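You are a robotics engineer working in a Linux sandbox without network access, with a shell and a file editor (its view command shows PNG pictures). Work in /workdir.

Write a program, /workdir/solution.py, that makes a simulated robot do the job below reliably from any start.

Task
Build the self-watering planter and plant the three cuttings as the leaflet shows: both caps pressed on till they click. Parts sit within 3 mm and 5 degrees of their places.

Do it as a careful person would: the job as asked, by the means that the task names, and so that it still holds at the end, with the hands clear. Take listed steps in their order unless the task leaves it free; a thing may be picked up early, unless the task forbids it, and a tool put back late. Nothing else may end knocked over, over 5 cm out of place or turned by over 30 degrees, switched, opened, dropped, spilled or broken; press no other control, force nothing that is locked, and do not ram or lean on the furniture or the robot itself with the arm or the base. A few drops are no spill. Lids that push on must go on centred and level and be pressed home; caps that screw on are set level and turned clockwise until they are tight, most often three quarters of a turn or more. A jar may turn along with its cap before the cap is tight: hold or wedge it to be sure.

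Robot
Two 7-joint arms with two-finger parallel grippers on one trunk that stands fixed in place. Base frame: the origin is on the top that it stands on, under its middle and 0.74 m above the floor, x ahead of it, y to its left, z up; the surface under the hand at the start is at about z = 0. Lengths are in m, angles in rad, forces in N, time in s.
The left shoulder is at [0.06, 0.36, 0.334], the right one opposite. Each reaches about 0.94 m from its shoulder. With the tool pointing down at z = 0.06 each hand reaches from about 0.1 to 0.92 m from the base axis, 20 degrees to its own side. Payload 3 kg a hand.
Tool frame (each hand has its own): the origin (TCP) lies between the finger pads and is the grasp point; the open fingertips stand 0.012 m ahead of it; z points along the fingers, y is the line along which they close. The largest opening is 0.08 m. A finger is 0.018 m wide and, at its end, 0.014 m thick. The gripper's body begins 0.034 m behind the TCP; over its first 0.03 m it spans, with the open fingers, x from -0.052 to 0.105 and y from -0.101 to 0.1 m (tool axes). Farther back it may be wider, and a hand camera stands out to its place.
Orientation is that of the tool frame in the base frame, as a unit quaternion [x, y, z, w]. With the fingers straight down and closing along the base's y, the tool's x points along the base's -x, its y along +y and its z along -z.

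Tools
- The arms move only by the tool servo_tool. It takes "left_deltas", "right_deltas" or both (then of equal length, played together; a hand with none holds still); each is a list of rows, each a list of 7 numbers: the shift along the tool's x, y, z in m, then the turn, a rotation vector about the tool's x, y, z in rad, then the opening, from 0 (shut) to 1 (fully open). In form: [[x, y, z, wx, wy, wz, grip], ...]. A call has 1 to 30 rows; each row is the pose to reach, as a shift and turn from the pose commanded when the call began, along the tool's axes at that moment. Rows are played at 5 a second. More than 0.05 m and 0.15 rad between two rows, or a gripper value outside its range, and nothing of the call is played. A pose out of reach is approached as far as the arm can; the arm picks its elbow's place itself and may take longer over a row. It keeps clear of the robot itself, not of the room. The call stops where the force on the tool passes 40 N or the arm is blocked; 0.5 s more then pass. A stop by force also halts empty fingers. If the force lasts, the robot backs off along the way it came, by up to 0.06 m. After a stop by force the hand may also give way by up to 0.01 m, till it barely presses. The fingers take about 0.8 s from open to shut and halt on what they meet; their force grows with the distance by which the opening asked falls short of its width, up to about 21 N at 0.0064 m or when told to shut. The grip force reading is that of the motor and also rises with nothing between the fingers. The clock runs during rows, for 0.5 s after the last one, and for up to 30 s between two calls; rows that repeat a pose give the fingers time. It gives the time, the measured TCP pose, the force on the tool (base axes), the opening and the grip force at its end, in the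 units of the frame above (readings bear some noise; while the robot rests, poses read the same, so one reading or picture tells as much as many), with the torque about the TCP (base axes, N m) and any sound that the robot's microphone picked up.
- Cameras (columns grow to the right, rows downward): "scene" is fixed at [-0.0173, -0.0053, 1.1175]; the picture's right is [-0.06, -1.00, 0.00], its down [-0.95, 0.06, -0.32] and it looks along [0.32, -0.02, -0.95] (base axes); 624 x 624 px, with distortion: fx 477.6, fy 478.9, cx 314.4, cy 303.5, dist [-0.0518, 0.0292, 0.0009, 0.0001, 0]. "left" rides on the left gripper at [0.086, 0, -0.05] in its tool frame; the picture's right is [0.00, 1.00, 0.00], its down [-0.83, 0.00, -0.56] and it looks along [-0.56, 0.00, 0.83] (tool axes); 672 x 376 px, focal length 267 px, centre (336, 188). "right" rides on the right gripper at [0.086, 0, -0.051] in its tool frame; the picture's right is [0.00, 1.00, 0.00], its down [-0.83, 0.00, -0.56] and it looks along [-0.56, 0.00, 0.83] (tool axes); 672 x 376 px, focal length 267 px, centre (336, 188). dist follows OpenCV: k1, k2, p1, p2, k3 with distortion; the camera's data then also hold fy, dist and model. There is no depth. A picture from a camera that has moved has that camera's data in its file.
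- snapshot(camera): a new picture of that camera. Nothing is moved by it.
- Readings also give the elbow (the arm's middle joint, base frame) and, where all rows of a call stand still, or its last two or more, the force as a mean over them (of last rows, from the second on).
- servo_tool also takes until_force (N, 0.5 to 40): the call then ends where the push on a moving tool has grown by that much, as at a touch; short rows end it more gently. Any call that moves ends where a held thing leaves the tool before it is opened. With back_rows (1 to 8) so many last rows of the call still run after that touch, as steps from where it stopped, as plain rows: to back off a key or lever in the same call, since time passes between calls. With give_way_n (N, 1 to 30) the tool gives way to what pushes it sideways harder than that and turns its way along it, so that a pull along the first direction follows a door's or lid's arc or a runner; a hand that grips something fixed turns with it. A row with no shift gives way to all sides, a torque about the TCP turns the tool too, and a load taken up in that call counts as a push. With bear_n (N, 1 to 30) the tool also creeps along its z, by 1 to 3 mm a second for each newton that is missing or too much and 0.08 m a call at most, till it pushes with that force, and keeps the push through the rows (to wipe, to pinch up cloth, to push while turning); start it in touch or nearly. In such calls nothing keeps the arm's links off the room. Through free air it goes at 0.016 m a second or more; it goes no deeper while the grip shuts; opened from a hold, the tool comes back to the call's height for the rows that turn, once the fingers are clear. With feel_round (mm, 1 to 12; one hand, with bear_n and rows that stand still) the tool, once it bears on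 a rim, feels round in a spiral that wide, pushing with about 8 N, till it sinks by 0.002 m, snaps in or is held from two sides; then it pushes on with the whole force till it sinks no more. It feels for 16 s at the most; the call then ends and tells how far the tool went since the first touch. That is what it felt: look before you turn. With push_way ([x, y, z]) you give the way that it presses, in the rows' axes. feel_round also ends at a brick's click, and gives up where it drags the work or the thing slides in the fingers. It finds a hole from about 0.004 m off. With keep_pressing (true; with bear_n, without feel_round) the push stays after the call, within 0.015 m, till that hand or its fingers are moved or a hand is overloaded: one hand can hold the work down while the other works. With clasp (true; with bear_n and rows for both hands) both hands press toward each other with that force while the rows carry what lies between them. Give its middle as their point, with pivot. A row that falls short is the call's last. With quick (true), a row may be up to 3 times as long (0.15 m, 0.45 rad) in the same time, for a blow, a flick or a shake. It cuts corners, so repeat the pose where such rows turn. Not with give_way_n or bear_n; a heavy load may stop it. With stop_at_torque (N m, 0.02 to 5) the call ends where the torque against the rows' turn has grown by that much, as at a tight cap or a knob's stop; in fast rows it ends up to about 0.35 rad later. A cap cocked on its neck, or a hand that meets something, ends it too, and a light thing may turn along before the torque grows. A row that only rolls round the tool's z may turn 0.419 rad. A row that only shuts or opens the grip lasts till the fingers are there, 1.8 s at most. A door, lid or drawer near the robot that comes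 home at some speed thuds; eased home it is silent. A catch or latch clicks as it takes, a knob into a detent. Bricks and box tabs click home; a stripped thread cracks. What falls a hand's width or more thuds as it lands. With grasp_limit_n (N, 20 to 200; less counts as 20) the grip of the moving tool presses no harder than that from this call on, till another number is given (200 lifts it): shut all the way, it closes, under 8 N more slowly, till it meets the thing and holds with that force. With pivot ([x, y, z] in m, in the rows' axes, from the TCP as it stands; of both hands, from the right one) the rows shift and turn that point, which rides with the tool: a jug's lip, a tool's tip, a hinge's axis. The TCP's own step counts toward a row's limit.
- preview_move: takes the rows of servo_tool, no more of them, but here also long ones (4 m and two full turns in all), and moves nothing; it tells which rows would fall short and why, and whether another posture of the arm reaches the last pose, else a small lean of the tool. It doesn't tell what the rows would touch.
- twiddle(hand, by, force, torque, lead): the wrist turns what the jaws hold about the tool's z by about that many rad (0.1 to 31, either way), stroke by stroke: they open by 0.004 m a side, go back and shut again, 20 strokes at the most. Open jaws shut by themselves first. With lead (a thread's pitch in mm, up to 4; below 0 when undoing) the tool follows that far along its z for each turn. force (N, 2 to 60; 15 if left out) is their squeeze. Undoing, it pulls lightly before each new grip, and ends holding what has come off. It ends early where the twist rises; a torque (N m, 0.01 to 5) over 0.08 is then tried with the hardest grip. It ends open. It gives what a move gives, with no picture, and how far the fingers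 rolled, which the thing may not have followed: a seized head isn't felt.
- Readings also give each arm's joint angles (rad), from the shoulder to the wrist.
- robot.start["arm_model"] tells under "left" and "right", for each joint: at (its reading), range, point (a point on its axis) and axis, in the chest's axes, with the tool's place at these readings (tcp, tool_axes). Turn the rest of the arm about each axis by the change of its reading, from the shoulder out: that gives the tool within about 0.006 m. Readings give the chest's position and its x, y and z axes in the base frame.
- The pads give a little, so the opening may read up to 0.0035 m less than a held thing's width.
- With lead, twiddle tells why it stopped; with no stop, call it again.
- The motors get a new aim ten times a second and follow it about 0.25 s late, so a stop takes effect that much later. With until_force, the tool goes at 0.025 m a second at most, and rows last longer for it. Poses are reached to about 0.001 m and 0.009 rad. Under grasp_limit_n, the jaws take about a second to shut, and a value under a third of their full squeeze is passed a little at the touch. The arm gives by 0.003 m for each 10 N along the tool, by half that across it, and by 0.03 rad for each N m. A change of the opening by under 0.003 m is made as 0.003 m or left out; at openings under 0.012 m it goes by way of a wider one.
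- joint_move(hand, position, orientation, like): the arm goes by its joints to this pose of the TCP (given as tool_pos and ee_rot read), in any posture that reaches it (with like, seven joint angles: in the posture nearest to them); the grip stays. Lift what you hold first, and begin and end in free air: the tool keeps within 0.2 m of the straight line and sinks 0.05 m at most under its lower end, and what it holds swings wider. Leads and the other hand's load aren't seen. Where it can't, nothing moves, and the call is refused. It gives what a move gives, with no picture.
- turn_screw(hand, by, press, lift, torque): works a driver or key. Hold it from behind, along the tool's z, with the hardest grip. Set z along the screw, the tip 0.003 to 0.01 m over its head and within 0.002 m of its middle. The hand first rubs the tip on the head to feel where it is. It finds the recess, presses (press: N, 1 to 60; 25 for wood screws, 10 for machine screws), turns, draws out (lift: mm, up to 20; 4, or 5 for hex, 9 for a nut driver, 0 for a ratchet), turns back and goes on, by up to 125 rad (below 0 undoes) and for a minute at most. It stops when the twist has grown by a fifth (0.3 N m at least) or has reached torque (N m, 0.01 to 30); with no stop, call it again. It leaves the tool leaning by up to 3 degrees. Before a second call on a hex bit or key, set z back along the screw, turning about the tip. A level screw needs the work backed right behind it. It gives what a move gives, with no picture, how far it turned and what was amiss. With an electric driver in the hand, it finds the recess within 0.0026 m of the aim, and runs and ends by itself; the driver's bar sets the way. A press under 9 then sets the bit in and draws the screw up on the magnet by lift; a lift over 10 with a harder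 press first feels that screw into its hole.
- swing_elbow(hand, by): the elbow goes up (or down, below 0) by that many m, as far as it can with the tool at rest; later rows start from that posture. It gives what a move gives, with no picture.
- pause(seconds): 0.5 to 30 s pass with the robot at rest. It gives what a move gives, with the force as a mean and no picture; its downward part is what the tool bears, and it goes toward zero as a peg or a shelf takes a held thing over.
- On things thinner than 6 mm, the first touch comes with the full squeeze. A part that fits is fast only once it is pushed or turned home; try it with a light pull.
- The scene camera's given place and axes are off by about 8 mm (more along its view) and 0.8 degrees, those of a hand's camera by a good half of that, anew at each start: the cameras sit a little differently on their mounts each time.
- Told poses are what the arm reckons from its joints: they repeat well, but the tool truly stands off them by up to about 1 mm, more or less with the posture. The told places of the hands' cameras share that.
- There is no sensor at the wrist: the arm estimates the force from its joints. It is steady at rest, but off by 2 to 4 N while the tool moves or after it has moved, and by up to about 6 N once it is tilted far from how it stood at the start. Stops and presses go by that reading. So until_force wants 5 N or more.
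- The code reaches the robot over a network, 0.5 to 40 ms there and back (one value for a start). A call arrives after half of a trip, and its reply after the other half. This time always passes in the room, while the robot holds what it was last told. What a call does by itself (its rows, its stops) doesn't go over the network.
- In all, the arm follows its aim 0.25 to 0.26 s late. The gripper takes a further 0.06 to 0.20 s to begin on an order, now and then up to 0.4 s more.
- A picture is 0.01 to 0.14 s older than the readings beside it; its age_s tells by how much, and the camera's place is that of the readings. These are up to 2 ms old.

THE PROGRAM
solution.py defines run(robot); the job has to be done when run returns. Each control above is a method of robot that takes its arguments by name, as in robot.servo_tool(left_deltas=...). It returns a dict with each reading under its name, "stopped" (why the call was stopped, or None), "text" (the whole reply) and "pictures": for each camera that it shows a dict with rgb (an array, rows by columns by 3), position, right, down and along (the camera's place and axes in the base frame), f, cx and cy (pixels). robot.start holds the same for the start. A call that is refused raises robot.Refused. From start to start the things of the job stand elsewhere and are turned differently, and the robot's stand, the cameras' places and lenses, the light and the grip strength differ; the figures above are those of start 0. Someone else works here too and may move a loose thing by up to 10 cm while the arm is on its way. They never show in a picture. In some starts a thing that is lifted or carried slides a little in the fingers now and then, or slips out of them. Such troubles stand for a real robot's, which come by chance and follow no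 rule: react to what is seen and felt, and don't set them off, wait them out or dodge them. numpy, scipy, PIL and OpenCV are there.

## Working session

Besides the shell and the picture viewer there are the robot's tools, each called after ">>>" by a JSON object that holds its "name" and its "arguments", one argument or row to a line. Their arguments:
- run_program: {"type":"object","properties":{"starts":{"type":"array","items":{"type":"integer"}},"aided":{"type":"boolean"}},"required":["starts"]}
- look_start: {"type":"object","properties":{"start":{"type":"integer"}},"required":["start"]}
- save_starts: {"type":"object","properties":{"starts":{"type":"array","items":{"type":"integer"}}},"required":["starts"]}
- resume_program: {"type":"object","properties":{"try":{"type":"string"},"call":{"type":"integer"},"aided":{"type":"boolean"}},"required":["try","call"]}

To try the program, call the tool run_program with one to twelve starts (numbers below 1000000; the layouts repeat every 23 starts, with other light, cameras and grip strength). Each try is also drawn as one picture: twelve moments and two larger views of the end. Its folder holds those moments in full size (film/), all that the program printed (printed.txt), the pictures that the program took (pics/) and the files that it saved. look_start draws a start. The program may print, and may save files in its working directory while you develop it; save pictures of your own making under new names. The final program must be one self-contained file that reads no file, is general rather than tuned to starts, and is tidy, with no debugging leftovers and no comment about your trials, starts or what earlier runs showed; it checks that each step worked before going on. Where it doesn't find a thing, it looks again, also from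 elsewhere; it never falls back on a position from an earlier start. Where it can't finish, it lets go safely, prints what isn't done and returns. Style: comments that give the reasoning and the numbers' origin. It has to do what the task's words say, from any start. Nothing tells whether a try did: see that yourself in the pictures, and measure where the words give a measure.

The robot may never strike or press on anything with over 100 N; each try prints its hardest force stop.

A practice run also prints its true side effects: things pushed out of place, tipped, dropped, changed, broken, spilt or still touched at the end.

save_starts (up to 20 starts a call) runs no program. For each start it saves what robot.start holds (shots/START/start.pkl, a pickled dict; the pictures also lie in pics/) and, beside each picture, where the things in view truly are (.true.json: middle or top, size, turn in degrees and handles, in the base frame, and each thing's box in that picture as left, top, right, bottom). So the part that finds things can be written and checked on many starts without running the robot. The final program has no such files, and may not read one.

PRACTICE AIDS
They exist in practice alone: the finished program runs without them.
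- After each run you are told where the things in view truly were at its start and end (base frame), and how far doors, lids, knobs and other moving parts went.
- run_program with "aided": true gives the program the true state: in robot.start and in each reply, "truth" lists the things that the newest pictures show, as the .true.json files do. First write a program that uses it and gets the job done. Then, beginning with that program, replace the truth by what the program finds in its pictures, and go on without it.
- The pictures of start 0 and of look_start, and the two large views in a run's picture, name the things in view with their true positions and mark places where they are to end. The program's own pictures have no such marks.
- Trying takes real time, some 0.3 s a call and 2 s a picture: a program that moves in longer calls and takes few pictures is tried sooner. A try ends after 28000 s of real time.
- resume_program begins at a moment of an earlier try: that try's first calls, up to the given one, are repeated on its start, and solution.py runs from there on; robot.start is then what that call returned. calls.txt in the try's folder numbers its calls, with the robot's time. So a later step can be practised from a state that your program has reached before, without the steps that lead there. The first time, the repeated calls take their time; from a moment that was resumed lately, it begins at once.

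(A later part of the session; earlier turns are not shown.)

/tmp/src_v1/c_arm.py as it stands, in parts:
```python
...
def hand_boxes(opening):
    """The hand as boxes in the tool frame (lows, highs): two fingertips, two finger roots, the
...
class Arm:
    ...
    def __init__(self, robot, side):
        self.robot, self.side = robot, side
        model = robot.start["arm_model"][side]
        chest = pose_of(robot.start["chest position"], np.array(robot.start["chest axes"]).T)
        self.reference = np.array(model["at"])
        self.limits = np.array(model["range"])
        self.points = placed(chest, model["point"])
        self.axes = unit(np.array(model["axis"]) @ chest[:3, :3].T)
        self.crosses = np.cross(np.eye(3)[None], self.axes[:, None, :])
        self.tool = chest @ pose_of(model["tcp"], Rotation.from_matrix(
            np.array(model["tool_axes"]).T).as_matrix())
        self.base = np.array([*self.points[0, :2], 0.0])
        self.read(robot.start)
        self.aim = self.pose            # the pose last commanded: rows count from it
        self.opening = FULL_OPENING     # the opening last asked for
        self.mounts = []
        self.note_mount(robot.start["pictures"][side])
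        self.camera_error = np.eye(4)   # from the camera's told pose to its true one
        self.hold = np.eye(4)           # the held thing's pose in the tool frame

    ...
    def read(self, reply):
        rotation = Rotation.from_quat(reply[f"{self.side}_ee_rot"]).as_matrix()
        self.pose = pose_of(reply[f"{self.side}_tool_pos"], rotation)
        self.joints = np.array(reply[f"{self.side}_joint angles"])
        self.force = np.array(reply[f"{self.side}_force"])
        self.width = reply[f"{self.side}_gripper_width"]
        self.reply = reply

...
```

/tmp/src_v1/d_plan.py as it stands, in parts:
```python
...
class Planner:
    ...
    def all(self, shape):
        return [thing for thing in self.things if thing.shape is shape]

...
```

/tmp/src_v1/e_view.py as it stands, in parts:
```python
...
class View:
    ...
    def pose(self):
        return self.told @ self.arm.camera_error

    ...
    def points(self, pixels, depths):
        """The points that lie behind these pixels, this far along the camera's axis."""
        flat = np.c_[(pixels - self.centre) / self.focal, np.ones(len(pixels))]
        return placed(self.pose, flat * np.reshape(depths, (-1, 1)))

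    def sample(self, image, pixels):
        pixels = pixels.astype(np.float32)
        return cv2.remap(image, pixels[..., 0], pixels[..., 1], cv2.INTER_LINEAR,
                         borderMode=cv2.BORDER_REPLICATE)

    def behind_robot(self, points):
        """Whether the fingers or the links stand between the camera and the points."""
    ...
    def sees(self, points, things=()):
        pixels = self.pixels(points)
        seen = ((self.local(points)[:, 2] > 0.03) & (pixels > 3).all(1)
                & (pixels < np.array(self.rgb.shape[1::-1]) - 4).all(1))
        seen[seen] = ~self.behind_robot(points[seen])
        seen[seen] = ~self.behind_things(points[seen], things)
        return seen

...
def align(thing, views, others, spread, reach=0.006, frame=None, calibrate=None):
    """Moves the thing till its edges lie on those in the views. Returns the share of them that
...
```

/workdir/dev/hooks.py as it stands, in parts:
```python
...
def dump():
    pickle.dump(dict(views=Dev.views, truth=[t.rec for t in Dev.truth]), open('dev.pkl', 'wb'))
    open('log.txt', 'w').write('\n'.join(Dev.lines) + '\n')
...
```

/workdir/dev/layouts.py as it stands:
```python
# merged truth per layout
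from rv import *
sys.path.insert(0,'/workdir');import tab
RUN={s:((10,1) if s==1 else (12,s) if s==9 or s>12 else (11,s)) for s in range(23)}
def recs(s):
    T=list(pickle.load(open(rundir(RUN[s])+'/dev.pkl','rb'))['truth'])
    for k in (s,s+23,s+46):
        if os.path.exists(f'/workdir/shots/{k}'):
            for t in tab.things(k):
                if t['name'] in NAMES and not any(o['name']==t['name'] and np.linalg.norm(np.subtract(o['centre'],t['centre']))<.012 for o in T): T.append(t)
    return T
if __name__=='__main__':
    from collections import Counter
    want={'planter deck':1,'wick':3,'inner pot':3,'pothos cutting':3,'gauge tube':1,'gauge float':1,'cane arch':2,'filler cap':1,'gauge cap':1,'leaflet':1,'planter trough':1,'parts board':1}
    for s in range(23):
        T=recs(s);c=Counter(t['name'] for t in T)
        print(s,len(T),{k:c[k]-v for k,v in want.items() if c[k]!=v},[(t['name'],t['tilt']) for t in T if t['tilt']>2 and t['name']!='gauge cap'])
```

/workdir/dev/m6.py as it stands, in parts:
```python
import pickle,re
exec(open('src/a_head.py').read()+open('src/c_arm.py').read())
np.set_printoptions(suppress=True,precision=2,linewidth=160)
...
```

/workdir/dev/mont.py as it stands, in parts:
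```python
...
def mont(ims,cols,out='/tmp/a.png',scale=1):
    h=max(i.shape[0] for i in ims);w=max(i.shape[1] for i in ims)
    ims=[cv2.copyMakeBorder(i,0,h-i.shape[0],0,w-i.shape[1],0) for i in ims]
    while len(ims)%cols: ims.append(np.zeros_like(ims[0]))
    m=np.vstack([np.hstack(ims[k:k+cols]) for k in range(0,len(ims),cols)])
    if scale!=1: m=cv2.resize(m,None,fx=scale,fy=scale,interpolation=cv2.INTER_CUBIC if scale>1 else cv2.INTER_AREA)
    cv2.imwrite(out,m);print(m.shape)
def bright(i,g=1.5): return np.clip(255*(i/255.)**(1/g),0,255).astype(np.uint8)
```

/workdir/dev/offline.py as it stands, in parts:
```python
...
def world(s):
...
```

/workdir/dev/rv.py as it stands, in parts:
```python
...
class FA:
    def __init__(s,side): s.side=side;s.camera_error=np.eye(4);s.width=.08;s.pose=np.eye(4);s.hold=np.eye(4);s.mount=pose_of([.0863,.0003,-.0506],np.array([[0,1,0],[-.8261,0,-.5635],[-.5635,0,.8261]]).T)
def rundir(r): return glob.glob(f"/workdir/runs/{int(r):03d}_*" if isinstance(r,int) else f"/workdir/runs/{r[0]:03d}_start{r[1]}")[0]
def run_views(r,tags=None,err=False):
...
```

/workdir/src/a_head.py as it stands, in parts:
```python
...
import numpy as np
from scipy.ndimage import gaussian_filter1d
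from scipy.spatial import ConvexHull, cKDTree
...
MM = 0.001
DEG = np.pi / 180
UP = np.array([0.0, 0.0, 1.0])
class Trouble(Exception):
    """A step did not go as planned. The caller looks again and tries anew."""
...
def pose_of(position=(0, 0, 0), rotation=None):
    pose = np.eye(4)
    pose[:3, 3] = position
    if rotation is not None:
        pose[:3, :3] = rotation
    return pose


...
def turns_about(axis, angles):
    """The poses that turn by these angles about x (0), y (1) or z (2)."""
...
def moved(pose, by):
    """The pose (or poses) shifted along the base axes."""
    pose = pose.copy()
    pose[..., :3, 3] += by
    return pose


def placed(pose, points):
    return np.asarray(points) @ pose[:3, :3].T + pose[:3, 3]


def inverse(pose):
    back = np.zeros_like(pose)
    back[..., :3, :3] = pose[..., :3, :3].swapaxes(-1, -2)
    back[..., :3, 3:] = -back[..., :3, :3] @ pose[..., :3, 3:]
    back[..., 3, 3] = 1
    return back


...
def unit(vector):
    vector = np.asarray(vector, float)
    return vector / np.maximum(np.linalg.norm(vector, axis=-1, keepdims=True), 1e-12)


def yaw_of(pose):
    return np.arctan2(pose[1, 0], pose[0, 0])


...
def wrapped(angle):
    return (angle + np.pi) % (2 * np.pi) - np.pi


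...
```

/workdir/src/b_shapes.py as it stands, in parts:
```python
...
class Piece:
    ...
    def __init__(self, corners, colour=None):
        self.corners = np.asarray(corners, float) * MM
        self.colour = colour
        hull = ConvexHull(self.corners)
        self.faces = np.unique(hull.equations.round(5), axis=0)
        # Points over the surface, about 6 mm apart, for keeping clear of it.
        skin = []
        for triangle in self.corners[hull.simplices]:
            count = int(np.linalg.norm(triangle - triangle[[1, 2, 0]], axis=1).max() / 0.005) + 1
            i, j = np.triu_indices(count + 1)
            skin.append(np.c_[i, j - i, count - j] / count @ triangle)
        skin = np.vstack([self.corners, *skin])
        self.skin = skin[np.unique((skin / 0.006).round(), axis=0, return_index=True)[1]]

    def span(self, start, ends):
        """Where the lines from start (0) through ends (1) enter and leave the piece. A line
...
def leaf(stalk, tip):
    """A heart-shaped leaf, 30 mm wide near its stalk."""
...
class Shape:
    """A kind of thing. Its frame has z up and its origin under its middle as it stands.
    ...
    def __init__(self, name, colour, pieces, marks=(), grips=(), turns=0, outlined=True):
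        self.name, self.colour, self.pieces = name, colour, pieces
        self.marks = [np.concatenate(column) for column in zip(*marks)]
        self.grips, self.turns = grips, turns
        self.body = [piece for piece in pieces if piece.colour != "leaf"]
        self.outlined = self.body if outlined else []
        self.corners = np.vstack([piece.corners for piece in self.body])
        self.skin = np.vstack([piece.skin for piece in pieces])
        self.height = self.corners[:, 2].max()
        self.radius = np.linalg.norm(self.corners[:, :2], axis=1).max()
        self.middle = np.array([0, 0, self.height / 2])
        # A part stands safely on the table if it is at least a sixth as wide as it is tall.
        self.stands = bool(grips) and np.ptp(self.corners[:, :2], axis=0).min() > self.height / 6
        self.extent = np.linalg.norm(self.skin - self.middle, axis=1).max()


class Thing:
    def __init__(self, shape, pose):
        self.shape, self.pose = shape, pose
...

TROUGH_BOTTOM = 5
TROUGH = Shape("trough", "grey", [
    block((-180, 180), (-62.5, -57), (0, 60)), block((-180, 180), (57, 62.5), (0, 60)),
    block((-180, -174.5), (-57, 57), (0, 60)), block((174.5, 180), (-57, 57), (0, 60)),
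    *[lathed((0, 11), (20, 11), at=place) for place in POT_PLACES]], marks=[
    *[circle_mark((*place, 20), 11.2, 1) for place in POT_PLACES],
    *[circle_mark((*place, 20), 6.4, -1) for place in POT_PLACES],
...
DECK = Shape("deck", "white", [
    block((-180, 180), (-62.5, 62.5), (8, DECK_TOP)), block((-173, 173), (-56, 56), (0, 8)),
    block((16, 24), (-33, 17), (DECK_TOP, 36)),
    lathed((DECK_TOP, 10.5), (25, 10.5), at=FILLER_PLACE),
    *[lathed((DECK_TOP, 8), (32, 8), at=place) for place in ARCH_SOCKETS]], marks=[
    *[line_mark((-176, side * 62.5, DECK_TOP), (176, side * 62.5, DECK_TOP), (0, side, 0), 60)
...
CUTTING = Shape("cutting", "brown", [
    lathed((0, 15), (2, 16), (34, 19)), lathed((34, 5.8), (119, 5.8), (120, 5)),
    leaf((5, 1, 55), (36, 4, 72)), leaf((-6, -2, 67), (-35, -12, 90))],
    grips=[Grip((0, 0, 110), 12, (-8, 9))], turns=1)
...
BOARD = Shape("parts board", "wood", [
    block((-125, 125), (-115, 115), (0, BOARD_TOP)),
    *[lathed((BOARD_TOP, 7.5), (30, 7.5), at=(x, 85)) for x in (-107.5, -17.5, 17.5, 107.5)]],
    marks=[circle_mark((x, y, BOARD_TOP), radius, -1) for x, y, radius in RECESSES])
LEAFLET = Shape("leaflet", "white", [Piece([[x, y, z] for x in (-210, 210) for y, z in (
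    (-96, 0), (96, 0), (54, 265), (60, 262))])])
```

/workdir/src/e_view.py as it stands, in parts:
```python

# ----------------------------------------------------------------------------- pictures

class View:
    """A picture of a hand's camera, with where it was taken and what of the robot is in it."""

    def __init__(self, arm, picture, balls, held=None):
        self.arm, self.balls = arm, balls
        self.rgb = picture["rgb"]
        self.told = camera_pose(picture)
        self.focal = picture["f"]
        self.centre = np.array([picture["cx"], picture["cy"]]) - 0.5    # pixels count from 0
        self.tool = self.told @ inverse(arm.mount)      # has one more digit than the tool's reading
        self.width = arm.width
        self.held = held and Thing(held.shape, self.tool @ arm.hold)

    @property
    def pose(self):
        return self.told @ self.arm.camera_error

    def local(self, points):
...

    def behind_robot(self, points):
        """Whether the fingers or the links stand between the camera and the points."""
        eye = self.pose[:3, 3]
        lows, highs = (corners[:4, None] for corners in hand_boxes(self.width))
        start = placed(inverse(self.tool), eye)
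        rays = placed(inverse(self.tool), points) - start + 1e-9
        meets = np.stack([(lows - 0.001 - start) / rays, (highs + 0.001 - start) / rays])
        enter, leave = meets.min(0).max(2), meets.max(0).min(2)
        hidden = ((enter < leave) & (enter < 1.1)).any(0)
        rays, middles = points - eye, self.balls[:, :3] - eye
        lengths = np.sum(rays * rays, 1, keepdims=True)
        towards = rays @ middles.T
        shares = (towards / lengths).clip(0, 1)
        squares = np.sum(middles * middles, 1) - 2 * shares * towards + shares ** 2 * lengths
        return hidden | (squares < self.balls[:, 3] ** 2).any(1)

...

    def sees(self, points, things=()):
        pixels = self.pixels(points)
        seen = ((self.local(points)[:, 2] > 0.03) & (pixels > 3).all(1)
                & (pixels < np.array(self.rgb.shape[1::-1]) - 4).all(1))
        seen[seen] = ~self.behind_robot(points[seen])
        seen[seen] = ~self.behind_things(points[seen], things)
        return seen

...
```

View /tmp/a.png

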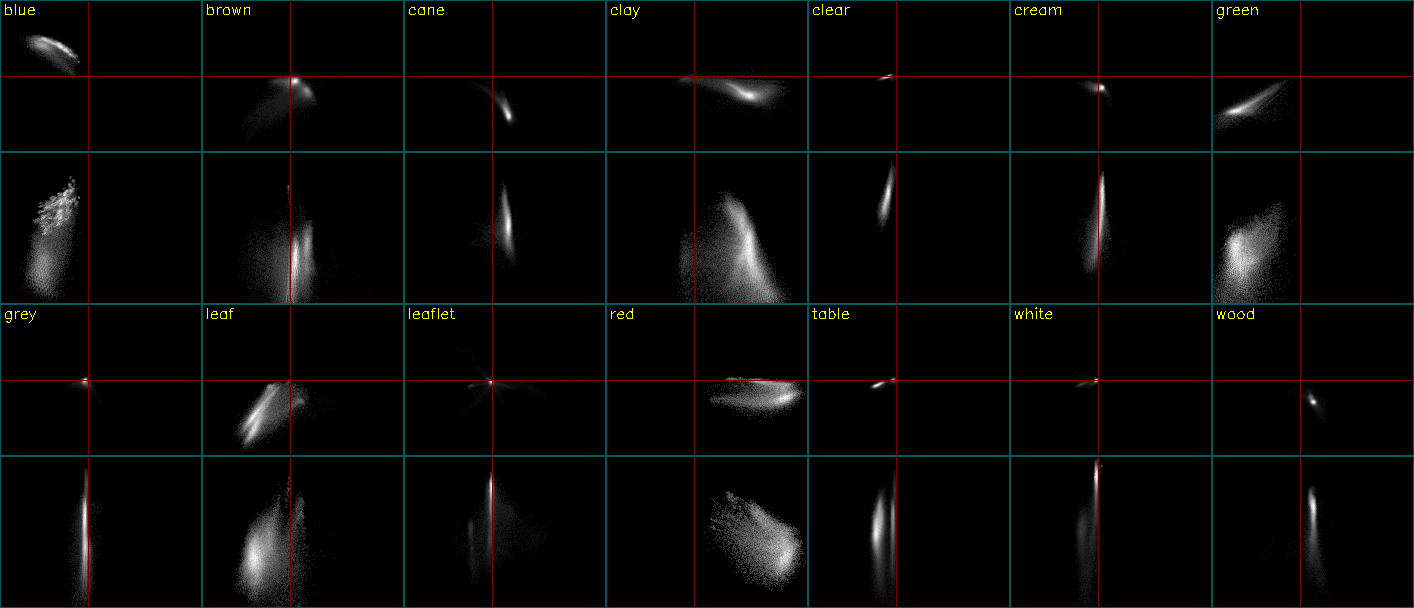

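```bash
cd /workdir; export OMP_NUM_THREADS=1 OPENBLAS_NUM_THREADS=1
python3 - <<'EOF'
import re
p='src/b_shapes.py';s=open(p).read()
s=s.replace('''        self.colour = colour
        hull = ConvexHull(self.corners)
''','''        self.colour = colour
        self.middle = self.corners.mean(0)
        self.extent = np.linalg.norm(self.corners - self.middle, axis=1).max()
        hull = ConvexHull(self.corners)
''')
s=s.replace('TROUGH_BOTTOM = 5\n','')
open(p,'w').write(s)

p='src/e_view.py';s=open(p).read()
a=s.index('    def behind_robot(');b=s.index('    def sees(')
s=s[:a]+'''    def to_robot(self, points):
        """At which share of the way to each point the line of sight meets the fingers or links."""
        eye = self.pose[:3, 3]
        lows, highs = (corners[:4, None] for corners in hand_boxes(self.width))
        start = placed(inverse(self.tool), eye)
        rays = placed(inverse(self.tool), points) - start + 1e-9
        meets = np.stack([(lows - 0.001 - start) / rays, (highs + 0.001 - start) / rays])
        enter, leave = meets.min(0).max(2), meets.max(0).min(2)
        fingers = np.where(enter < leave, enter / 1.1, np.inf).min(0)       # with their shadows
        rays, middles = points - eye, self.balls[:, :3] - eye
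        lengths = np.sum(rays * rays, 1, keepdims=True)
        nearest = rays @ middles.T / lengths
        inside = nearest ** 2 + (self.balls[:, 3] ** 2 - np.sum(middles * middles, 1)) / lengths
        links = np.where((inside > 0) & (nearest > 0), nearest - np.sqrt(inside.clip(0)), np.inf)
        return np.minimum(fingers, links.min(1))

    def to_things(self, points, things):
        """At which share of the way to each point the line of sight first meets one of the things,
        and that thing's colour there."""
        shares, colours = np.full(len(points), np.inf), np.zeros(len(points), int)
        eye = self.pose[:3, 3]
        ways = unit(points - eye)
        for thing in things:
            back = inverse(thing.pose)
            for piece in thing.shape.pieces:
                toward = placed(thing.pose, piece.middle) - eye
                near = np.flatnonzero(toward @ toward - (ways @ toward) ** 2 < piece.extent ** 2)
                if len(near):
                    enter, leave = piece.span(placed(back, eye), placed(back, points[near]))
                    met = (enter < leave) & (enter < shares[near]) & (leave > 0)
                    shares[near[met]] = enter[met]
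                    colours[near[met]] = list(COLOURS).index(piece.colour or thing.shape.colour)
        return shares, colours

    def behind_things(self, points, things, reach=0.995):
        return self.to_things(points, things)[0] < reach

    def likeness(self, looks):
        """How well each pixel fits these looks (see COLOURS), from 0 to 1; 0.5 at three spreads."""
        tones = np.log(cv2.GaussianBlur(self.rgb * self.arm.gains, (0, 0), 0.7) + DARK) @ TONES
        looks = np.asarray(looks, np.float32)
        squares = np.square((tones - looks[..., :3]) / looks[..., 3:]) @ np.ones(3, np.float32)
        return 1 / (1 + np.square(squares / 9))

    def backdrop(self, things, table):
        """What the picture would show if there were only these things on the table: the depth at
        each pixel, and how well the pixel fits the colour that it would have."""
        height, width = self.rgb.shape[:2]
        rows, columns = np.mgrid[1.5:height:4, 1.5:width:4]
        eye = self.pose[:3, 3]
        ends = self.points(np.c_[columns.ravel(), rows.ravel()], 1.0)
        floor = eye[2] / np.maximum(eye[2] - ends[:, 2], 0.01)
        spots = (eye + floor[:, None] * (ends - eye))[:, :2]
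        depths, colours = self.to_things(ends, things + [self.held] * bool(self.held))
        on_table = ((spots > table[0]) & (spots < table[1])).all(1)
        bare = np.where(on_table, list(COLOURS).index("table"), list(COLOURS).index("room"))
        looks = np.array(list(COLOURS.values()), np.float32)[np.where(depths < np.inf, colours, bare)]
        depths = np.minimum(np.minimum(depths, floor), self.to_robot(ends)).astype(np.float32)
        depths, looks = (cv2.resize(image.reshape(*rows.shape, -1), (width, height), interpolation=cv2.INTER_NEAREST)
                         for image in (depths, looks))
        return depths, self.likeness(looks)

'''+s[b:]
s=s.replace("seen[seen] = ~self.behind_robot(points[seen])","seen[seen] = self.to_robot(points[seen]) > 1")
s=s.replace('''# ----------------------------------------------------------------------------- pictures

''','''# ----------------------------------------------------------------------------- pictures

# A colour's tones are the logarithms of its brightness, of red over green and of blue over green.
# Light and shade change only the first. DARK is added to each level to calm the grain in shadows.
TONES, DARK = np.array([[1 / 3, 1, 0], [1 / 3, -1, -1], [1 / 3, 0, 1]], np.float32), 12
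TABLE_RGB = np.array([62, 78, 73])      # each camera's gains are set so that the table reads this
# The things' tones as measured in such pictures, and then how far each of the three spreads.
COLOURS = {
    "table": (4.4, -0.2, -0.06, 0.35, 0.03, 0.025), "room": (4.8, -0.03, 0.02, 0.6, 0.04, 0.06),
    "grey": (4.3, -0.03, -0.01, 0.3, 0.025, 0.025), "white": (5.35, -0.02, -0.01, 0.15, 0.025, 0.025),
    "print": (5.0, -0.01, -0.03, 0.4, 0.035, 0.035), "wood": (4.7, 0.15, -0.29, 0.3, 0.025, 0.035),
    "cane": (4.4, 0.18, -0.48, 0.25, 0.04, 0.055), "cream": (4.65, 0.035, -0.155, 0.35, 0.035, 0.025),
    "clear": (4.9, -0.1, -0.01, 0.18, 0.025, 0.02), "blue": (4.3, -0.41, 0.39, 0.55, 0.13, 0.09),
    "clay": (3.9, 0.59, -0.23, 0.5, 0.12, 0.07), "red": (4.1, 0.95, -0.2, 0.35, 0.13, 0.1),
    "green": (3.8, -0.66, -0.43, 0.35, 0.1, 0.08), "leaf": (3.9, -0.35, -0.48, 0.3, 0.09, 0.12),
    "brown": (3.7, 0.09, -0.12, 0.25, 0.06, 0.06)}


''')
open(p,'w').write(s)
p='src/b_shapes.py';s=open(p).read()
s=s.replace('Shape("leaflet", "white"','Shape("leaflet", "print"')
s=s.replace('''        self.extent = np.linalg.norm(self.skin - self.middle, axis=1).max()
''','''        self.extent = np.linalg.norm(self.skin - self.middle, axis=1).max()
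        # Points a little inside it, all over, at which pictures from any side show its colour.
        inner = np.vstack([piece.skin + 0.0015 * unit(piece.middle - piece.skin) for piece in self.body])
        self.probes = np.random.default_rng(0).permutation(inner)[:int(np.clip(2000 * self.extent, 60, 200))]
''')
open(p,'w').write(s)
p='src/c_arm.py';s=open(p).read()
s=s.replace('''        self.hold = np.eye(4) ''','''        self.gains = np.ones(3, np.float32)     # even out the camera's brightness and colour cast
        self.hold = np.eye(4) ''')
open(p,'w').write(s)
p='dev/rv.py';s=open(p).read()
s=s.replace("s.side=side;","s.side=side;s.gains=np.ones(3,np.float32);")
open(p,'w').write(s)
EOF
cat > src/f_find.py <<'EOF'


# ----------------------------------------------------------------------------- finding things

def set_gains(arm, views):
    """Sets the camera's gains by the table, whose dull green fills most of the views."""
    pixels = np.vstack([cv2.blur(view.rgb, (4, 4))[::4, ::4].reshape(-1, 3) for view in views])
    tones = np.log(pixels + float(DARK)) @ TONES
    table = (np.abs(tones - COLOURS["table"][:3]) < [1, 0.09, 0.12]).all(1)
    if table.mean() > 0.05:
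        arm.gains = (TABLE_RGB / np.median(pixels[table], 0)).astype(np.float32)


class Evidence:
    """What the views say of a colour at each point of a lattice over an area of the table: up to
    1 for each view that shows it there, down to -1 for each that shows just what the map has behind
    that point. Views in which the map's things or the robot hide the point have no say."""

    STEP = np.array([3, 3, 6]) * MM

    def __init__(self, views, colour, things, table, area, height=0.2):
        self.corner = np.r_[area[0], 0.003]
        size = np.ceil((np.r_[area[1], height] - self.corner) / self.STEP).astype(int)
        self.votes, self.voters = np.zeros((2, *size[::-1]), np.float32)
        xs, ys = np.arange(size[0], dtype=np.float32), np.arange(size[1], dtype=np.float32)[:, None]
        for view in views:
            depths, backdrop = view.backdrop(things, table)
            say = view.likeness(COLOURS[colour]) - backdrop * (colour != "table")
            lens = np.array([[view.focal, 0, view.centre[0]], [0, view.focal, view.centre[1]], [0, 0, 1]])
            to_pixels = lens @ (inverse(view.pose) @ pose_of(self.corner, np.diag(self.STEP)))[:3]
            for level in range(size[2]):
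                warp = np.c_[to_pixels[:, :2], to_pixels[:, 2:] @ [level, 1]].astype(np.float32)
                said, limit = (cv2.warpPerspective(image, warp, tuple(size[:2]), flags=cv2.WARP_INVERSE_MAP | how)
                               for image, how in ((say, cv2.INTER_LINEAR), (depths, cv2.INTER_NEAREST)))
                depth = warp[2, 0] * xs + (warp[2, 1] * ys + warp[2, 2])
                seen = (depth > 0.03) & (depth < limit + 0.002)
                self.votes[level] += said * seen
                self.voters[level] += seen

    def at(self, points):
        """The mean say for each row of points. What few views see counts for less."""
        cells = np.moveaxis((points - self.corner) / self.STEP, -1, 0)[::-1]
        cells[0] = cells[0].clip(0)
        votes, voters = (map_coordinates(lattice, cells, order=1).mean(-1) for lattice in (self.votes, self.voters))
        return votes / (voters + 0.7)

    def best_points(self, count, random):
        """Points drawn from those with the best say."""
        say = self.votes / (self.voters + 1.5)
        cells = np.argwhere(say >= say.max() - 0.4 * abs(say.max()))
        return self.corner + cells[random.integers(len(cells), size=count), ::-1] * self.STEP


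def table_edges(views):
    """The corners of the table (least and greatest x and y), as far as the views show it."""
    area = np.array([[-0.1, -1.2], [1.2, 1.2]])
    evidence = Evidence(views, "table", [], area, area, 0.004)
    green = (evidence.votes[0] > 0.4 * np.maximum(evidence.voters[0], 1)).astype(np.uint8)
    cells = np.argwhere(cv2.morphologyEx(green, cv2.MORPH_OPEN, np.ones((15, 15))))[:, ::-1]
    if not len(cells):
        raise Trouble("the table is not to be seen")
    return area[0] + np.array([cells.min(0), cells.max(0)]) * Evidence.STEP[:2]


def search(shape, evidence, random, count=6000):
    """The pose of the shape that the evidence bears out best, and how well.

    A candidate is the x and y of its middle, its height over the table, and its heading, tilt
    and spin. Heights and tilts below 0 count as 0: most things stand upright on the table, so any
    other pose has to be borne out a little better. What cannot be picked up is always upright.
    """
    def poses_of(draws):
        lift, tilt = (draws[:, [2, 4]].clip(0) * bool(shape.grips)).T
        poses = turns_about(2, draws[:, 3]) @ turns_about(1, tilt) @ turns_about(2, draws[:, 5] * (tilt > 0))
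        lowest = (poses[:, 2, :3] @ shape.corners.T).min(1)
        middles = np.c_[draws[:, :2] - poses[:, :2, :3] @ shape.middle, lift - lowest]
        return moved(poses, middles), 0.04 * (lift > 0) + 0.04 * (tilt > 0)

    def merits(draws):
        poses, doubt = poses_of(draws)
        return evidence.at(shape.probes @ poses[:, :3, :3].swapaxes(1, 2) + poses[:, None, :3, 3]) - doubt

    # Each first candidate has one of its probes on a point with a good say.
    draws = np.c_[np.zeros((count, 3)), random.uniform(-np.pi, np.pi, (count, 3))]
    draws[::4, 4] = np.pi / 2
    poses = poses_of(draws)[0]
    probes = shape.probes[random.integers(len(shape.probes), size=count), :, None]
    draws[:, :3] = evidence.best_points(count, random) - (poses[:, :3, :3] @ probes)[..., 0] - poses[:, :3, 3]
    draws[random.uniform(size=count) < 0.6, 2] = -0.01
    merit = merits(draws)
    changes = np.r_[np.full(3, 0.002 + 0.1 * shape.extent), 0.3, 0.2, 0.3]
    for generation in range(12):
        keep = np.argsort(-merit)[:60 // (1 + generation)]
        changed = draws[keep, None] + 0.8 ** generation * changes * random.normal(size=(len(keep), 40, 6))
        changed[:, 0] = draws[keep]
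        found = merits(changed.reshape(-1, 6)).reshape(len(keep), -1)
        draws, merit = changed[np.arange(len(keep)), found.argmax(1)], found.max(1)
    return poses_of(draws[[merit.argmax()]])[0][0], merit.max()
EOF
sed -i 's/from scipy.ndimage import gaussian_filter1d/from scipy.ndimage import gaussian_filter1d, map_coordinates/' src/a_head.py
cat > dev/t_find0.py <<'EOF'
from offline import *
for s in map(int,sys.argv[1:]):
    V,A,_=run_views(RUN[s]);P=world(s);T=P.things;t0=time.time();rnd=np.random.default_rng(0)
    S=[v for v in V if v.tag=='survey']
    for a in A.values(): set_gains(a,[v for v in S if v.arm is a])
    tb=table_edges(S);print(s,'table',((tb-P.table)/MM).ravel().round(),f'{time.time()-t0:.1f}s',end=' ')
    known=[]
    for sh in(LEAFLET,TROUGH,BOARD,DECK):
        t0=time.time();E=Evidence(S,sh.colour,known,tb,tb,.27 if sh is LEAFLET else .07);t1=time.time();p,m=search(sh,E,rnd);t=Thing(sh,p);known.append(t);u=P.all(sh)[0]
        print('|',sh.name[-6:],f'{m:.2f}',((t.middle-u.middle)/MM).round(),round(wrapped(yaw_of(p)-yaw_of(u.pose))/DEG),f'{t1-t0:.1f}+{time.time()-t1:.1f}s',end=' ')
    print(flush=True)
EOF
(./py dev/t_find0.py 0 1 2 3 4 5 6 7 8 9 10 > /tmp/s1.txt 2>&1 &  ./py dev/t_find0.py 11 12 13 14 15 16 17 18 19 20 21 22 > /tmp/s2.txt 2>&1; wait); cat /tmp/s1.txt /tmp/s2.txt
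```

```text
0 table [114.   2.   2. -15.] 0.4s | eaflet 0.68 [33.  8.  0.] -176 1.0+0.7s | trough 0.70 [-1.  5.  0.] 180 0.5+0.4s |  board 0.66 [1. 5. 0.] 178 0.5+0.3s | deck 0.54 [ 8. 12.  0.] -2 0.5+0.3s 
1 table [114.  -2.   2. -13.] 0.4s | eaflet 0.70 [-0. -1.  0.] 178 0.9+0.7s | trough 0.69 [-5.  4.  0.] 180 0.5+0.4s |  board 0.73 [-4. -0.  0.] -1 0.5+0.3s | deck 0.54 [ 2. 14.  0.] 0 0.5+0.3s 
2 table [114.  -2.   2. -22.] 0.3s | eaflet 0.70 [ 5. -1.  0.] 179 0.8+0.6s | trough 0.71 [-2.  1.  0.] 180 0.5+0.4s |  board 0.68 [1. 0. 0.] -1 0.5+0.3s | deck 0.59 [19.  1.  0.] -180 0.5+0.3s 
3 table [108.   1.  -4. -13.] 0.3s | eaflet 0.70 [10.  5.  0.] 179 0.8+0.6s | trough 0.68 [-8.  2.  0.] 180 0.4+0.4s |  board 0.74 [-6.  2.  0.] -1 0.4+0.3s | deck 0.55 [2. 9. 0.] -2 0.5+0.3s 
4 table [111.  -4.   2. -18.] 0.3s | eaflet 0.69 [  3. -10.   0.] -175 0.8+0.5s | trough 0.73 [-2. -4.  0.] -180 0.5+0.4s |  board 0.66 [-0. -4.  0.] 180 0.5+0.3s | deck 0.60 [-10.  -2.   0.] 0 0.5+0.3s 
5 table [114.  -1.   2. -18.] 0.3s | eaflet 0.69 [7. 3. 0.] 178 0.8+0.6s | trough 0.73 [-1.  0.  0.] 180 0.4+0.4s |  board 0.73 [ 2. -1.  0.] 180 0.5+0.3s | deck 0.54 [10.  8.  0.] -1 0.5+0.3s 
6 table [111.   5.  -1. -24.] 0.3s | eaflet 0.70 [44.  5.  0.] -174 0.8+0.4s | trough 0.63 [-2.  2.  0.] 180 0.4+0.3s |  board 0.68 [5. 7. 0.] 178 0.4+0.3s | deck 0.56 [ 6. -1.  0.] -2 0.4+0.3s 
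7 table [111.  -1.  -1. -15.] 0.3s | eaflet 0.69 [7. 6. 0.] 177 0.8+0.6s | trough 0.69 [-4.  3.  0.] -180 0.4+0.4s |  board 0.70 [ 0. -1.  0.] 180 0.5+0.3s | deck 0.58 [7. 9. 0.] -2 0.5+0.3s 
8 table [114.  -6.   5. -20.] 0.4s | eaflet 0.69 [  2. -16.   0.] 179 1.0+0.5s | trough 0.67 [ 0. -1.  0.] -1 0.5+0.4s |  board 0.64 [-3.  1.  0.] 179 0.5+0.3s | deck 0.59 [-6.  1.  0.] -1 0.5+0.3s 
9 table [108.  -8.  -2. -25.] 0.3s | eaflet 0.74 [ 1. -1.  0.] 178 0.8+0.4s | trough 0.60 [-6. -2.  0.] 180 0.4+0.4s |  board 0.69 [-5.  2.  0.] 176 0.5+0.3s | deck 0.53 [6. 2. 0.] -2 0.5+0.3s 
10 table [114.   1.   5.  -4.] 0.3s | eaflet 0.71 [ 5. -1.  0.] 179 0.9+0.7s | trough 0.65 [-0.  2.  0.] 1 0.5+0.4s |  board 0.72 [-0. -5.  0.] -2 0.4+0.3s | deck 0.53 [-17.   5.   0.] -2 0.5+0.3s 
11 table [114.  -4.   5. -24.] 0.4s | eaflet 0.71 [ 19. -61.   0.] 179 0.9+0.7s | trough 0.74 [-1. -1.  0.] 179 0.4+0.4s |  board 0.71 [ 3. -4.  0.] 0 0.5+0.3s | deck 0.59 [19. -3.  0.] -180 0.5+0.3s 
12 table [114. -12.   2. -20.] 0.4s | eaflet 0.72 [-28.  14.   0.] -177 1.0+0.6s | trough 0.72 [-7. -2.  0.] 180 0.5+0.4s |  board 0.73 [-4. -2.  0.] 178 0.5+0.3s | deck 0.57 [-3.  9.  0.] -2 0.6+0.3s 
13 table [117.   2.  -4. -18.] 0.3s | eaflet 0.63 [-6. -9.  0.] -180 0.9+0.7s | trough 0.72 [1. 2. 0.] 180 0.5+0.4s |  board 0.67 [1. 2. 0.] 179 0.5+0.3s | deck 0.60 [9. 5. 0.] -2 0.5+0.3s 
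14 table [114.   2.   2. -21.] 0.3s | eaflet 0.69 [-3.  1.  0.] -180 0.8+0.5s | trough 0.67 [ 1. -4.  0.] 0 0.4+0.3s |  board 0.61 [-1.  5.  0.] 0 0.4+0.3s | deck 0.57 [7. 4. 0.] -2 0.4+0.3s 
15 table [117.   2.   5.  -9.] 0.3s | eaflet 0.69 [-14. -87.   0.] 178 0.8+0.5s | trough 0.71 [-2.  5.  0.] -180 0.4+0.3s |  board 0.74 [4. 3. 0.] -1 0.4+0.3s | deck 0.58 [-13.   2.   0.] -1 0.5+0.3s 
16 table [117.  -1.   5. -18.] 0.3s | eaflet 0.67 [ -8. -18.   0.] 180 0.9+0.6s | trough 0.74 [-1.  2.  0.] 180 0.4+0.4s |  board 0.71 [-0.  2.  0.] 179 0.5+0.3s | deck 0.61 [-8.  0.  0.] -2 0.5+0.3s 
17 table [114.  -8.   5. -13.] 0.3s | eaflet 0.68 [-3. -2.  0.] 179 0.8+0.6s | trough 0.67 [-0. -3.  0.] 0 0.4+0.4s |  board 0.69 [-3. -3.  0.] -1 0.5+0.3s | deck 0.54 [12.  8.  0.] -1 0.5+0.3s 
18 table [117.   0.   2. -14.] 0.4s | eaflet 0.73 [-17. -41.   0.] -177 1.0+0.4s | trough 0.67 [-3.  1.  0.] 0 0.5+0.3s |  board 0.66 [-1.  2.  0.] 0 0.5+0.3s | deck 0.55 [-13.   3.   0.] 0 0.5+0.3s 
19 table [117.   3.  -1. -14.] 0.4s | eaflet 0.72 [-20. -38.   0.] -179 1.1+0.7s | trough 0.69 [-2.  5.  0.] 0 0.6+0.4s |  board 0.65 [-2.  5.  0.] 179 0.6+0.3s | deck 0.53 [-11.   4.   0.] -3 0.6+0.3s 
20 table [117.  -2.   2. -13.] 0.4s | eaflet 0.72 [-18.   2.   0.] -177 0.9+0.4s | trough 0.72 [-2.  7.  0.] 180 0.4+0.3s |  board 0.71 [2. 1. 0.] 0 0.4+0.3s | deck 0.56 [18.  4.  0.] -178 0.5+0.3s 
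21 table [114.  -5.  -1. -22.] 0.3s | eaflet 0.73 [-1. -0.  0.] 180 1.0+0.8s | trough 0.60 [-4. -2.  0.] 179 0.5+0.5s |  board 0.71 [-4.  1.  0.] 1 0.4+0.4s | deck 0.47 [ 8. 18. 37.] 177 0.4+0.3s 
22 table [117.  -8.   2. -25.] 0.3s | eaflet 0.72 [-42.  16.   0.] 180 0.6+0.7s | trough 0.68 [-3. -5.  0.] 180 0.4+0.4s |  board 0.70 [ 0. -0.  0.] -180 0.4+0.3s | deck 0.61 [ 6. -0.  0.] -3 0.5+0.4s 
```

```bash
cd /workdir; export OMP_NUM_THREADS=1 OPENBLAS_NUM_THREADS=1
cat > dev/leafvol.py <<'EOF'
from offline import *
xs=np.arange(-50,50.1,1)*MM;ys=np.arange(-35,35.1,1)*MM;zs=np.arange(30,125.1,1)*MM
G=np.stack(np.meshgrid(xs,ys,zs,indexing='ij'),-1);tot=np.zeros(G.shape[:3]);tb=tot.copy();cnt=tot.copy();crops=[]
for s in range(23):
    V,A,_=run_views(RUN[s]);P=world(s);T=P.things;tr=P.all(TROUGH)[0]
    for a in A.values():
        set_gains(a,[v for v in V if v.arm is a and v.tag=='survey'])
        for reach in(.008,.003): r=align(tr,[v for v in V if v.arm is a and v.tag=='calib'],[t for t in T if t is not tr],[.003,.003,0,0,0,.02],reach,calibrate=a)
    for c in P.all(CUTTING):
        O=[t for t in T if t is not c];c=Thing(CUTTING,c.pose);r=align(c,V,O,[.003,.003,0,0,0,0],.004)
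        for v in V:
            if not v.sees(placed(c.pose,[[x*MM,y*MM,.075] for x in(-40,0,40) for y in(-20,20)]),O).all(): continue
            px=v.pixels(placed(c.pose,G.reshape(-1,3))).reshape(-1,len(zs),2)
            tot+=v.sample(v.likeness(COLOURS['leaf']),px).reshape(tot.shape);tb+=v.sample(v.likeness(COLOURS['brown']),px).reshape(tot.shape);cnt+=1
            if np.linalg.norm(v.pose[:3,3]-c.middle)<.27:
                m=v.pixels(c.middle+.015*UP).astype(int);crops.append(cv2.resize(bright(cv2.getRectSubPix(v.rgb[...,::-1].copy(),(110,110),tuple(map(float,m)))),None,fx=2.5,fy=2.5,interpolation=cv2.INTER_CUBIC))
pickle.dump((tot/cnt,tb/cnt,crops),open('/tmp/leaf.pkl','wb'));print(cnt.max(),len(crops))
EOF
time ./py dev/leafvol.py
cat > /tmp/l2.py <<'EOF'
import pickle,numpy as np,cv2,sys;sys.path.insert(0,'/workdir/dev');from mont import *
E,B,crops=pickle.load(open('/tmp/leaf.pkl','rb'));print(E.max())
def im(a,b):
    i=np.dstack([0*a,a/E.max()*255,b*200]).clip(0,255).astype(np.uint8);i=cv2.resize(i,None,fx=5,fy=5,interpolation=cv2.INTER_CUBIC);i[::50]//=2;i[:,::50]//=2;return i
a=[im(E.max(2).T[::-1],B[:,:,80].T[::-1]),im(E.max(1).T[::-1],B[:,35].T[::-1]),im(E[:48].max(0).T[::-1],B[50].T[::-1]),im(E[53:].max(0).T[::-1],B[50].T[::-1])]
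mont(a,4,'/tmp/b.png');mont(crops[::max(1,len(crops)//14)][:14],7)
b=cv2.imread('/tmp/b.png');mont([b,cv2.imread('/tmp/a.png')],1)
EOF
python3 /tmp/l2.py
```

```text
262.0 2
0.8618382947050206
(480, 2020, 3)
(275, 1925, 3)
(960, 2020, 3)
real	0m46.504s
user	0m43.682s
sys	0m2.091s
```

View /tmp/a.png

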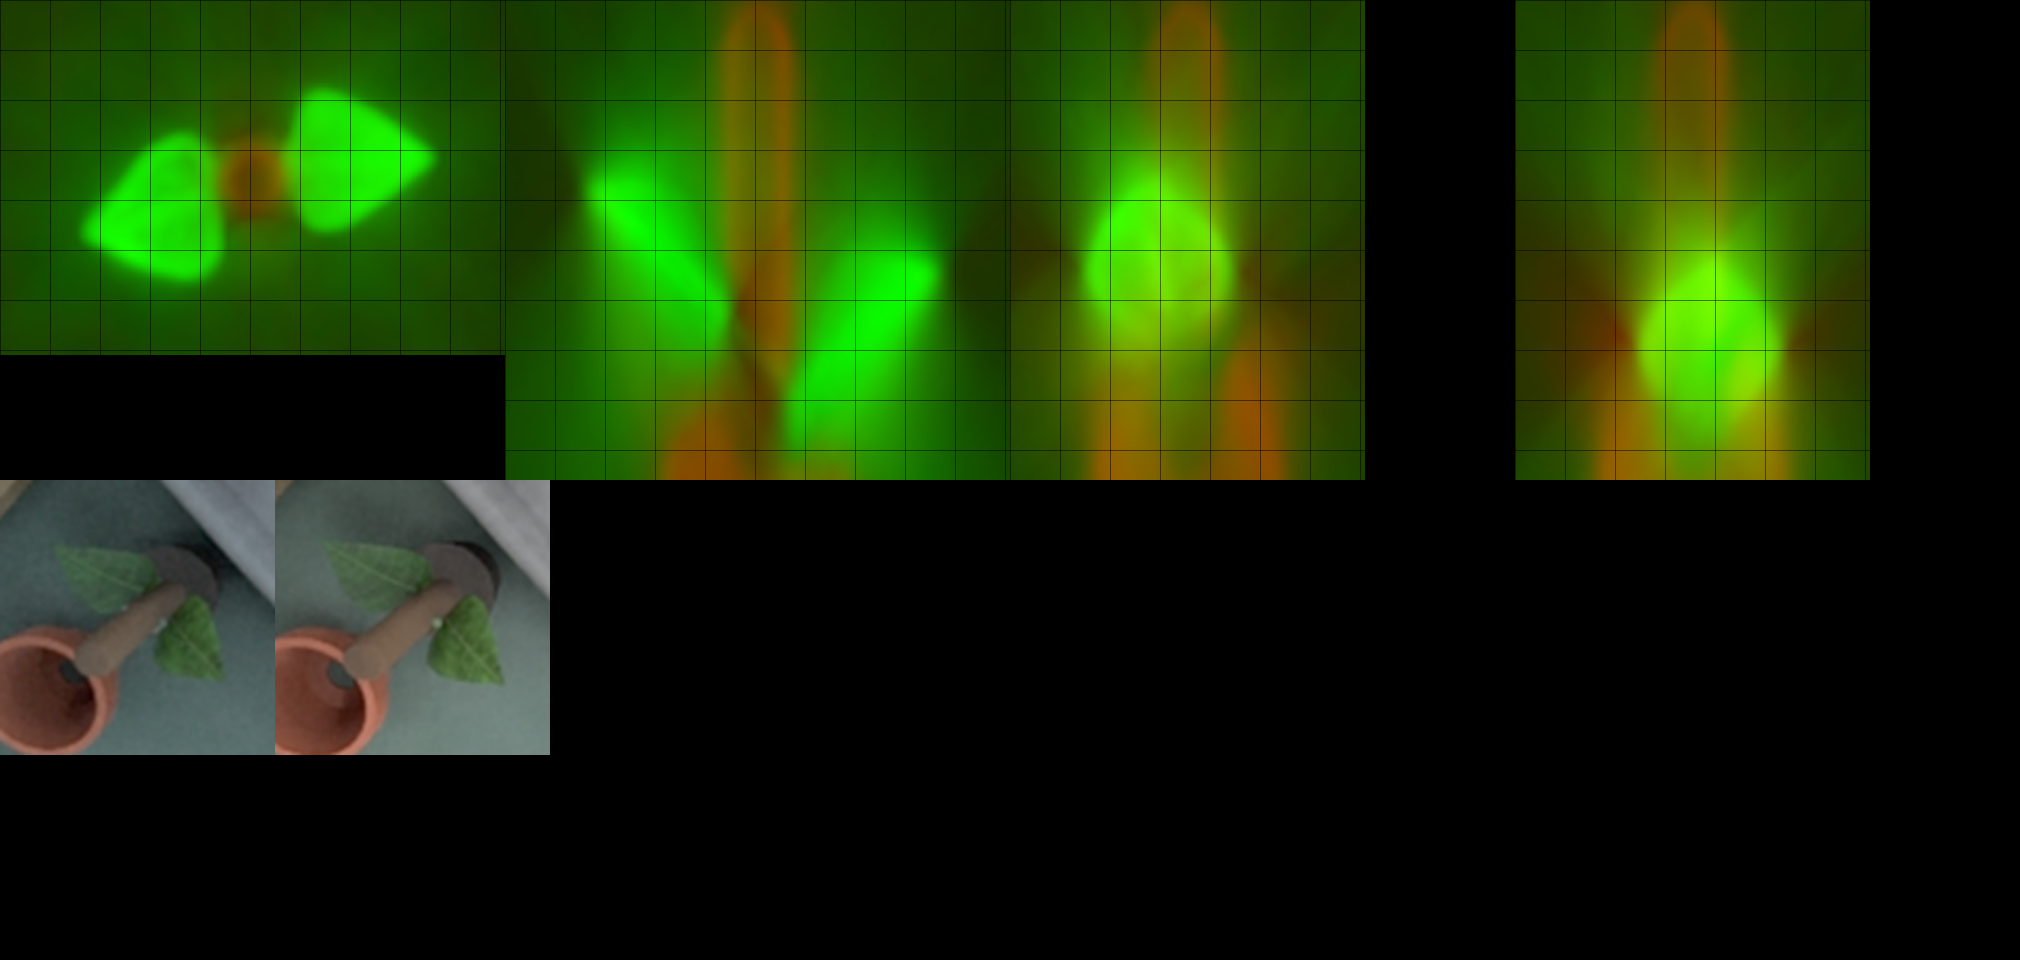

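```bash
cd /workdir; cat > /tmp/l3.py <<'EOF'
import pickle,numpy as np
from scipy.ndimage import map_coordinates as mc
np.set_printoptions(suppress=True,precision=1,linewidth=170)
E,B,_=pickle.load(open('/tmp/leaf.pkl','rb'))
for c,a0 in(((19,3.5),2),((-18,-7),194)):
    print(c)
    for a in np.radians(a0+np.array([0,20,45,75,100,120,140,160,180,-160,-140,-120,-100,-75,-45,-20])):
        r=np.arange(5,24,.25);z=np.arange(35,100,1.);R,Z=np.meshgrid(r,z)
        f=lambda R:mc(E,[c[0]+R*np.cos(a)+50,c[1]+R*np.sin(a)+35,Z-30],order=1)
        g=f(R-.8)-f(R+.8);w=(g-.85*g.max()).clip(0);rr,zz=(w*R).sum()/w.sum(),(w*Z).sum()/w.sum()
        print(' ',np.array([c[0]+rr*np.cos(a),c[1]+rr*np.sin(a),zz]),round(g.max(),2),end='')
    print()
EOF
python3 /tmp/l3.py
```

```text
(19, 3.5)
  [36.3  4.1 70.4] 0.2  [31.9  8.7 68.4] 0.21  [27.3 12.4 65.9] 0.24  [21.8 15.6 62.4] 0.22  [16.  17.8 56.8] 0.2  [10.7 16.8 52. ] 0.22  [ 8.  12.1 47.8] 0.22  [ 6.6  7.5 46.5] 0.19  [ 7.1  3.1 49.3] 0.17  [ 7.6 -1.1 49.7] 0.2  [ 8.3 -6.1 49.4] 0.2  [ 11.5 -10.7  52.9] 0.23  [ 17. -11.  58.] 0.22  [22.6 -8.2 63.3] 0.24  [27.7 -4.6 66.2] 0.24  [32.2 -0.8 68.8] 0.21
(-18, -7)
  [-34.1 -11.   86.4] 0.2  [-29.5 -14.7  83.5] 0.22  [-24.6 -17.9  80.2] 0.25  [-18.2 -20.1  75.8] 0.23  [-11.8 -20.9  69.8] 0.22  [ -7.3 -18.1  65.7] 0.22  [ -5.3 -13.2  62.7] 0.21  [-5.6 -8.3 62.1] 0.2  [-6.7 -4.2 64. ] 0.19  [-7.3  0.2 72.1] 0.17  [-8.5  6.1 64.8] 0.16  [-13.3   9.3  70.7] 0.19  [-19.    7.3  77. ] 0.22  [-23.7   3.3  80.2] 0.21  [-27.3  -1.4  83.8] 0.23  [-30.9  -5.6  85.9] 0.18
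```

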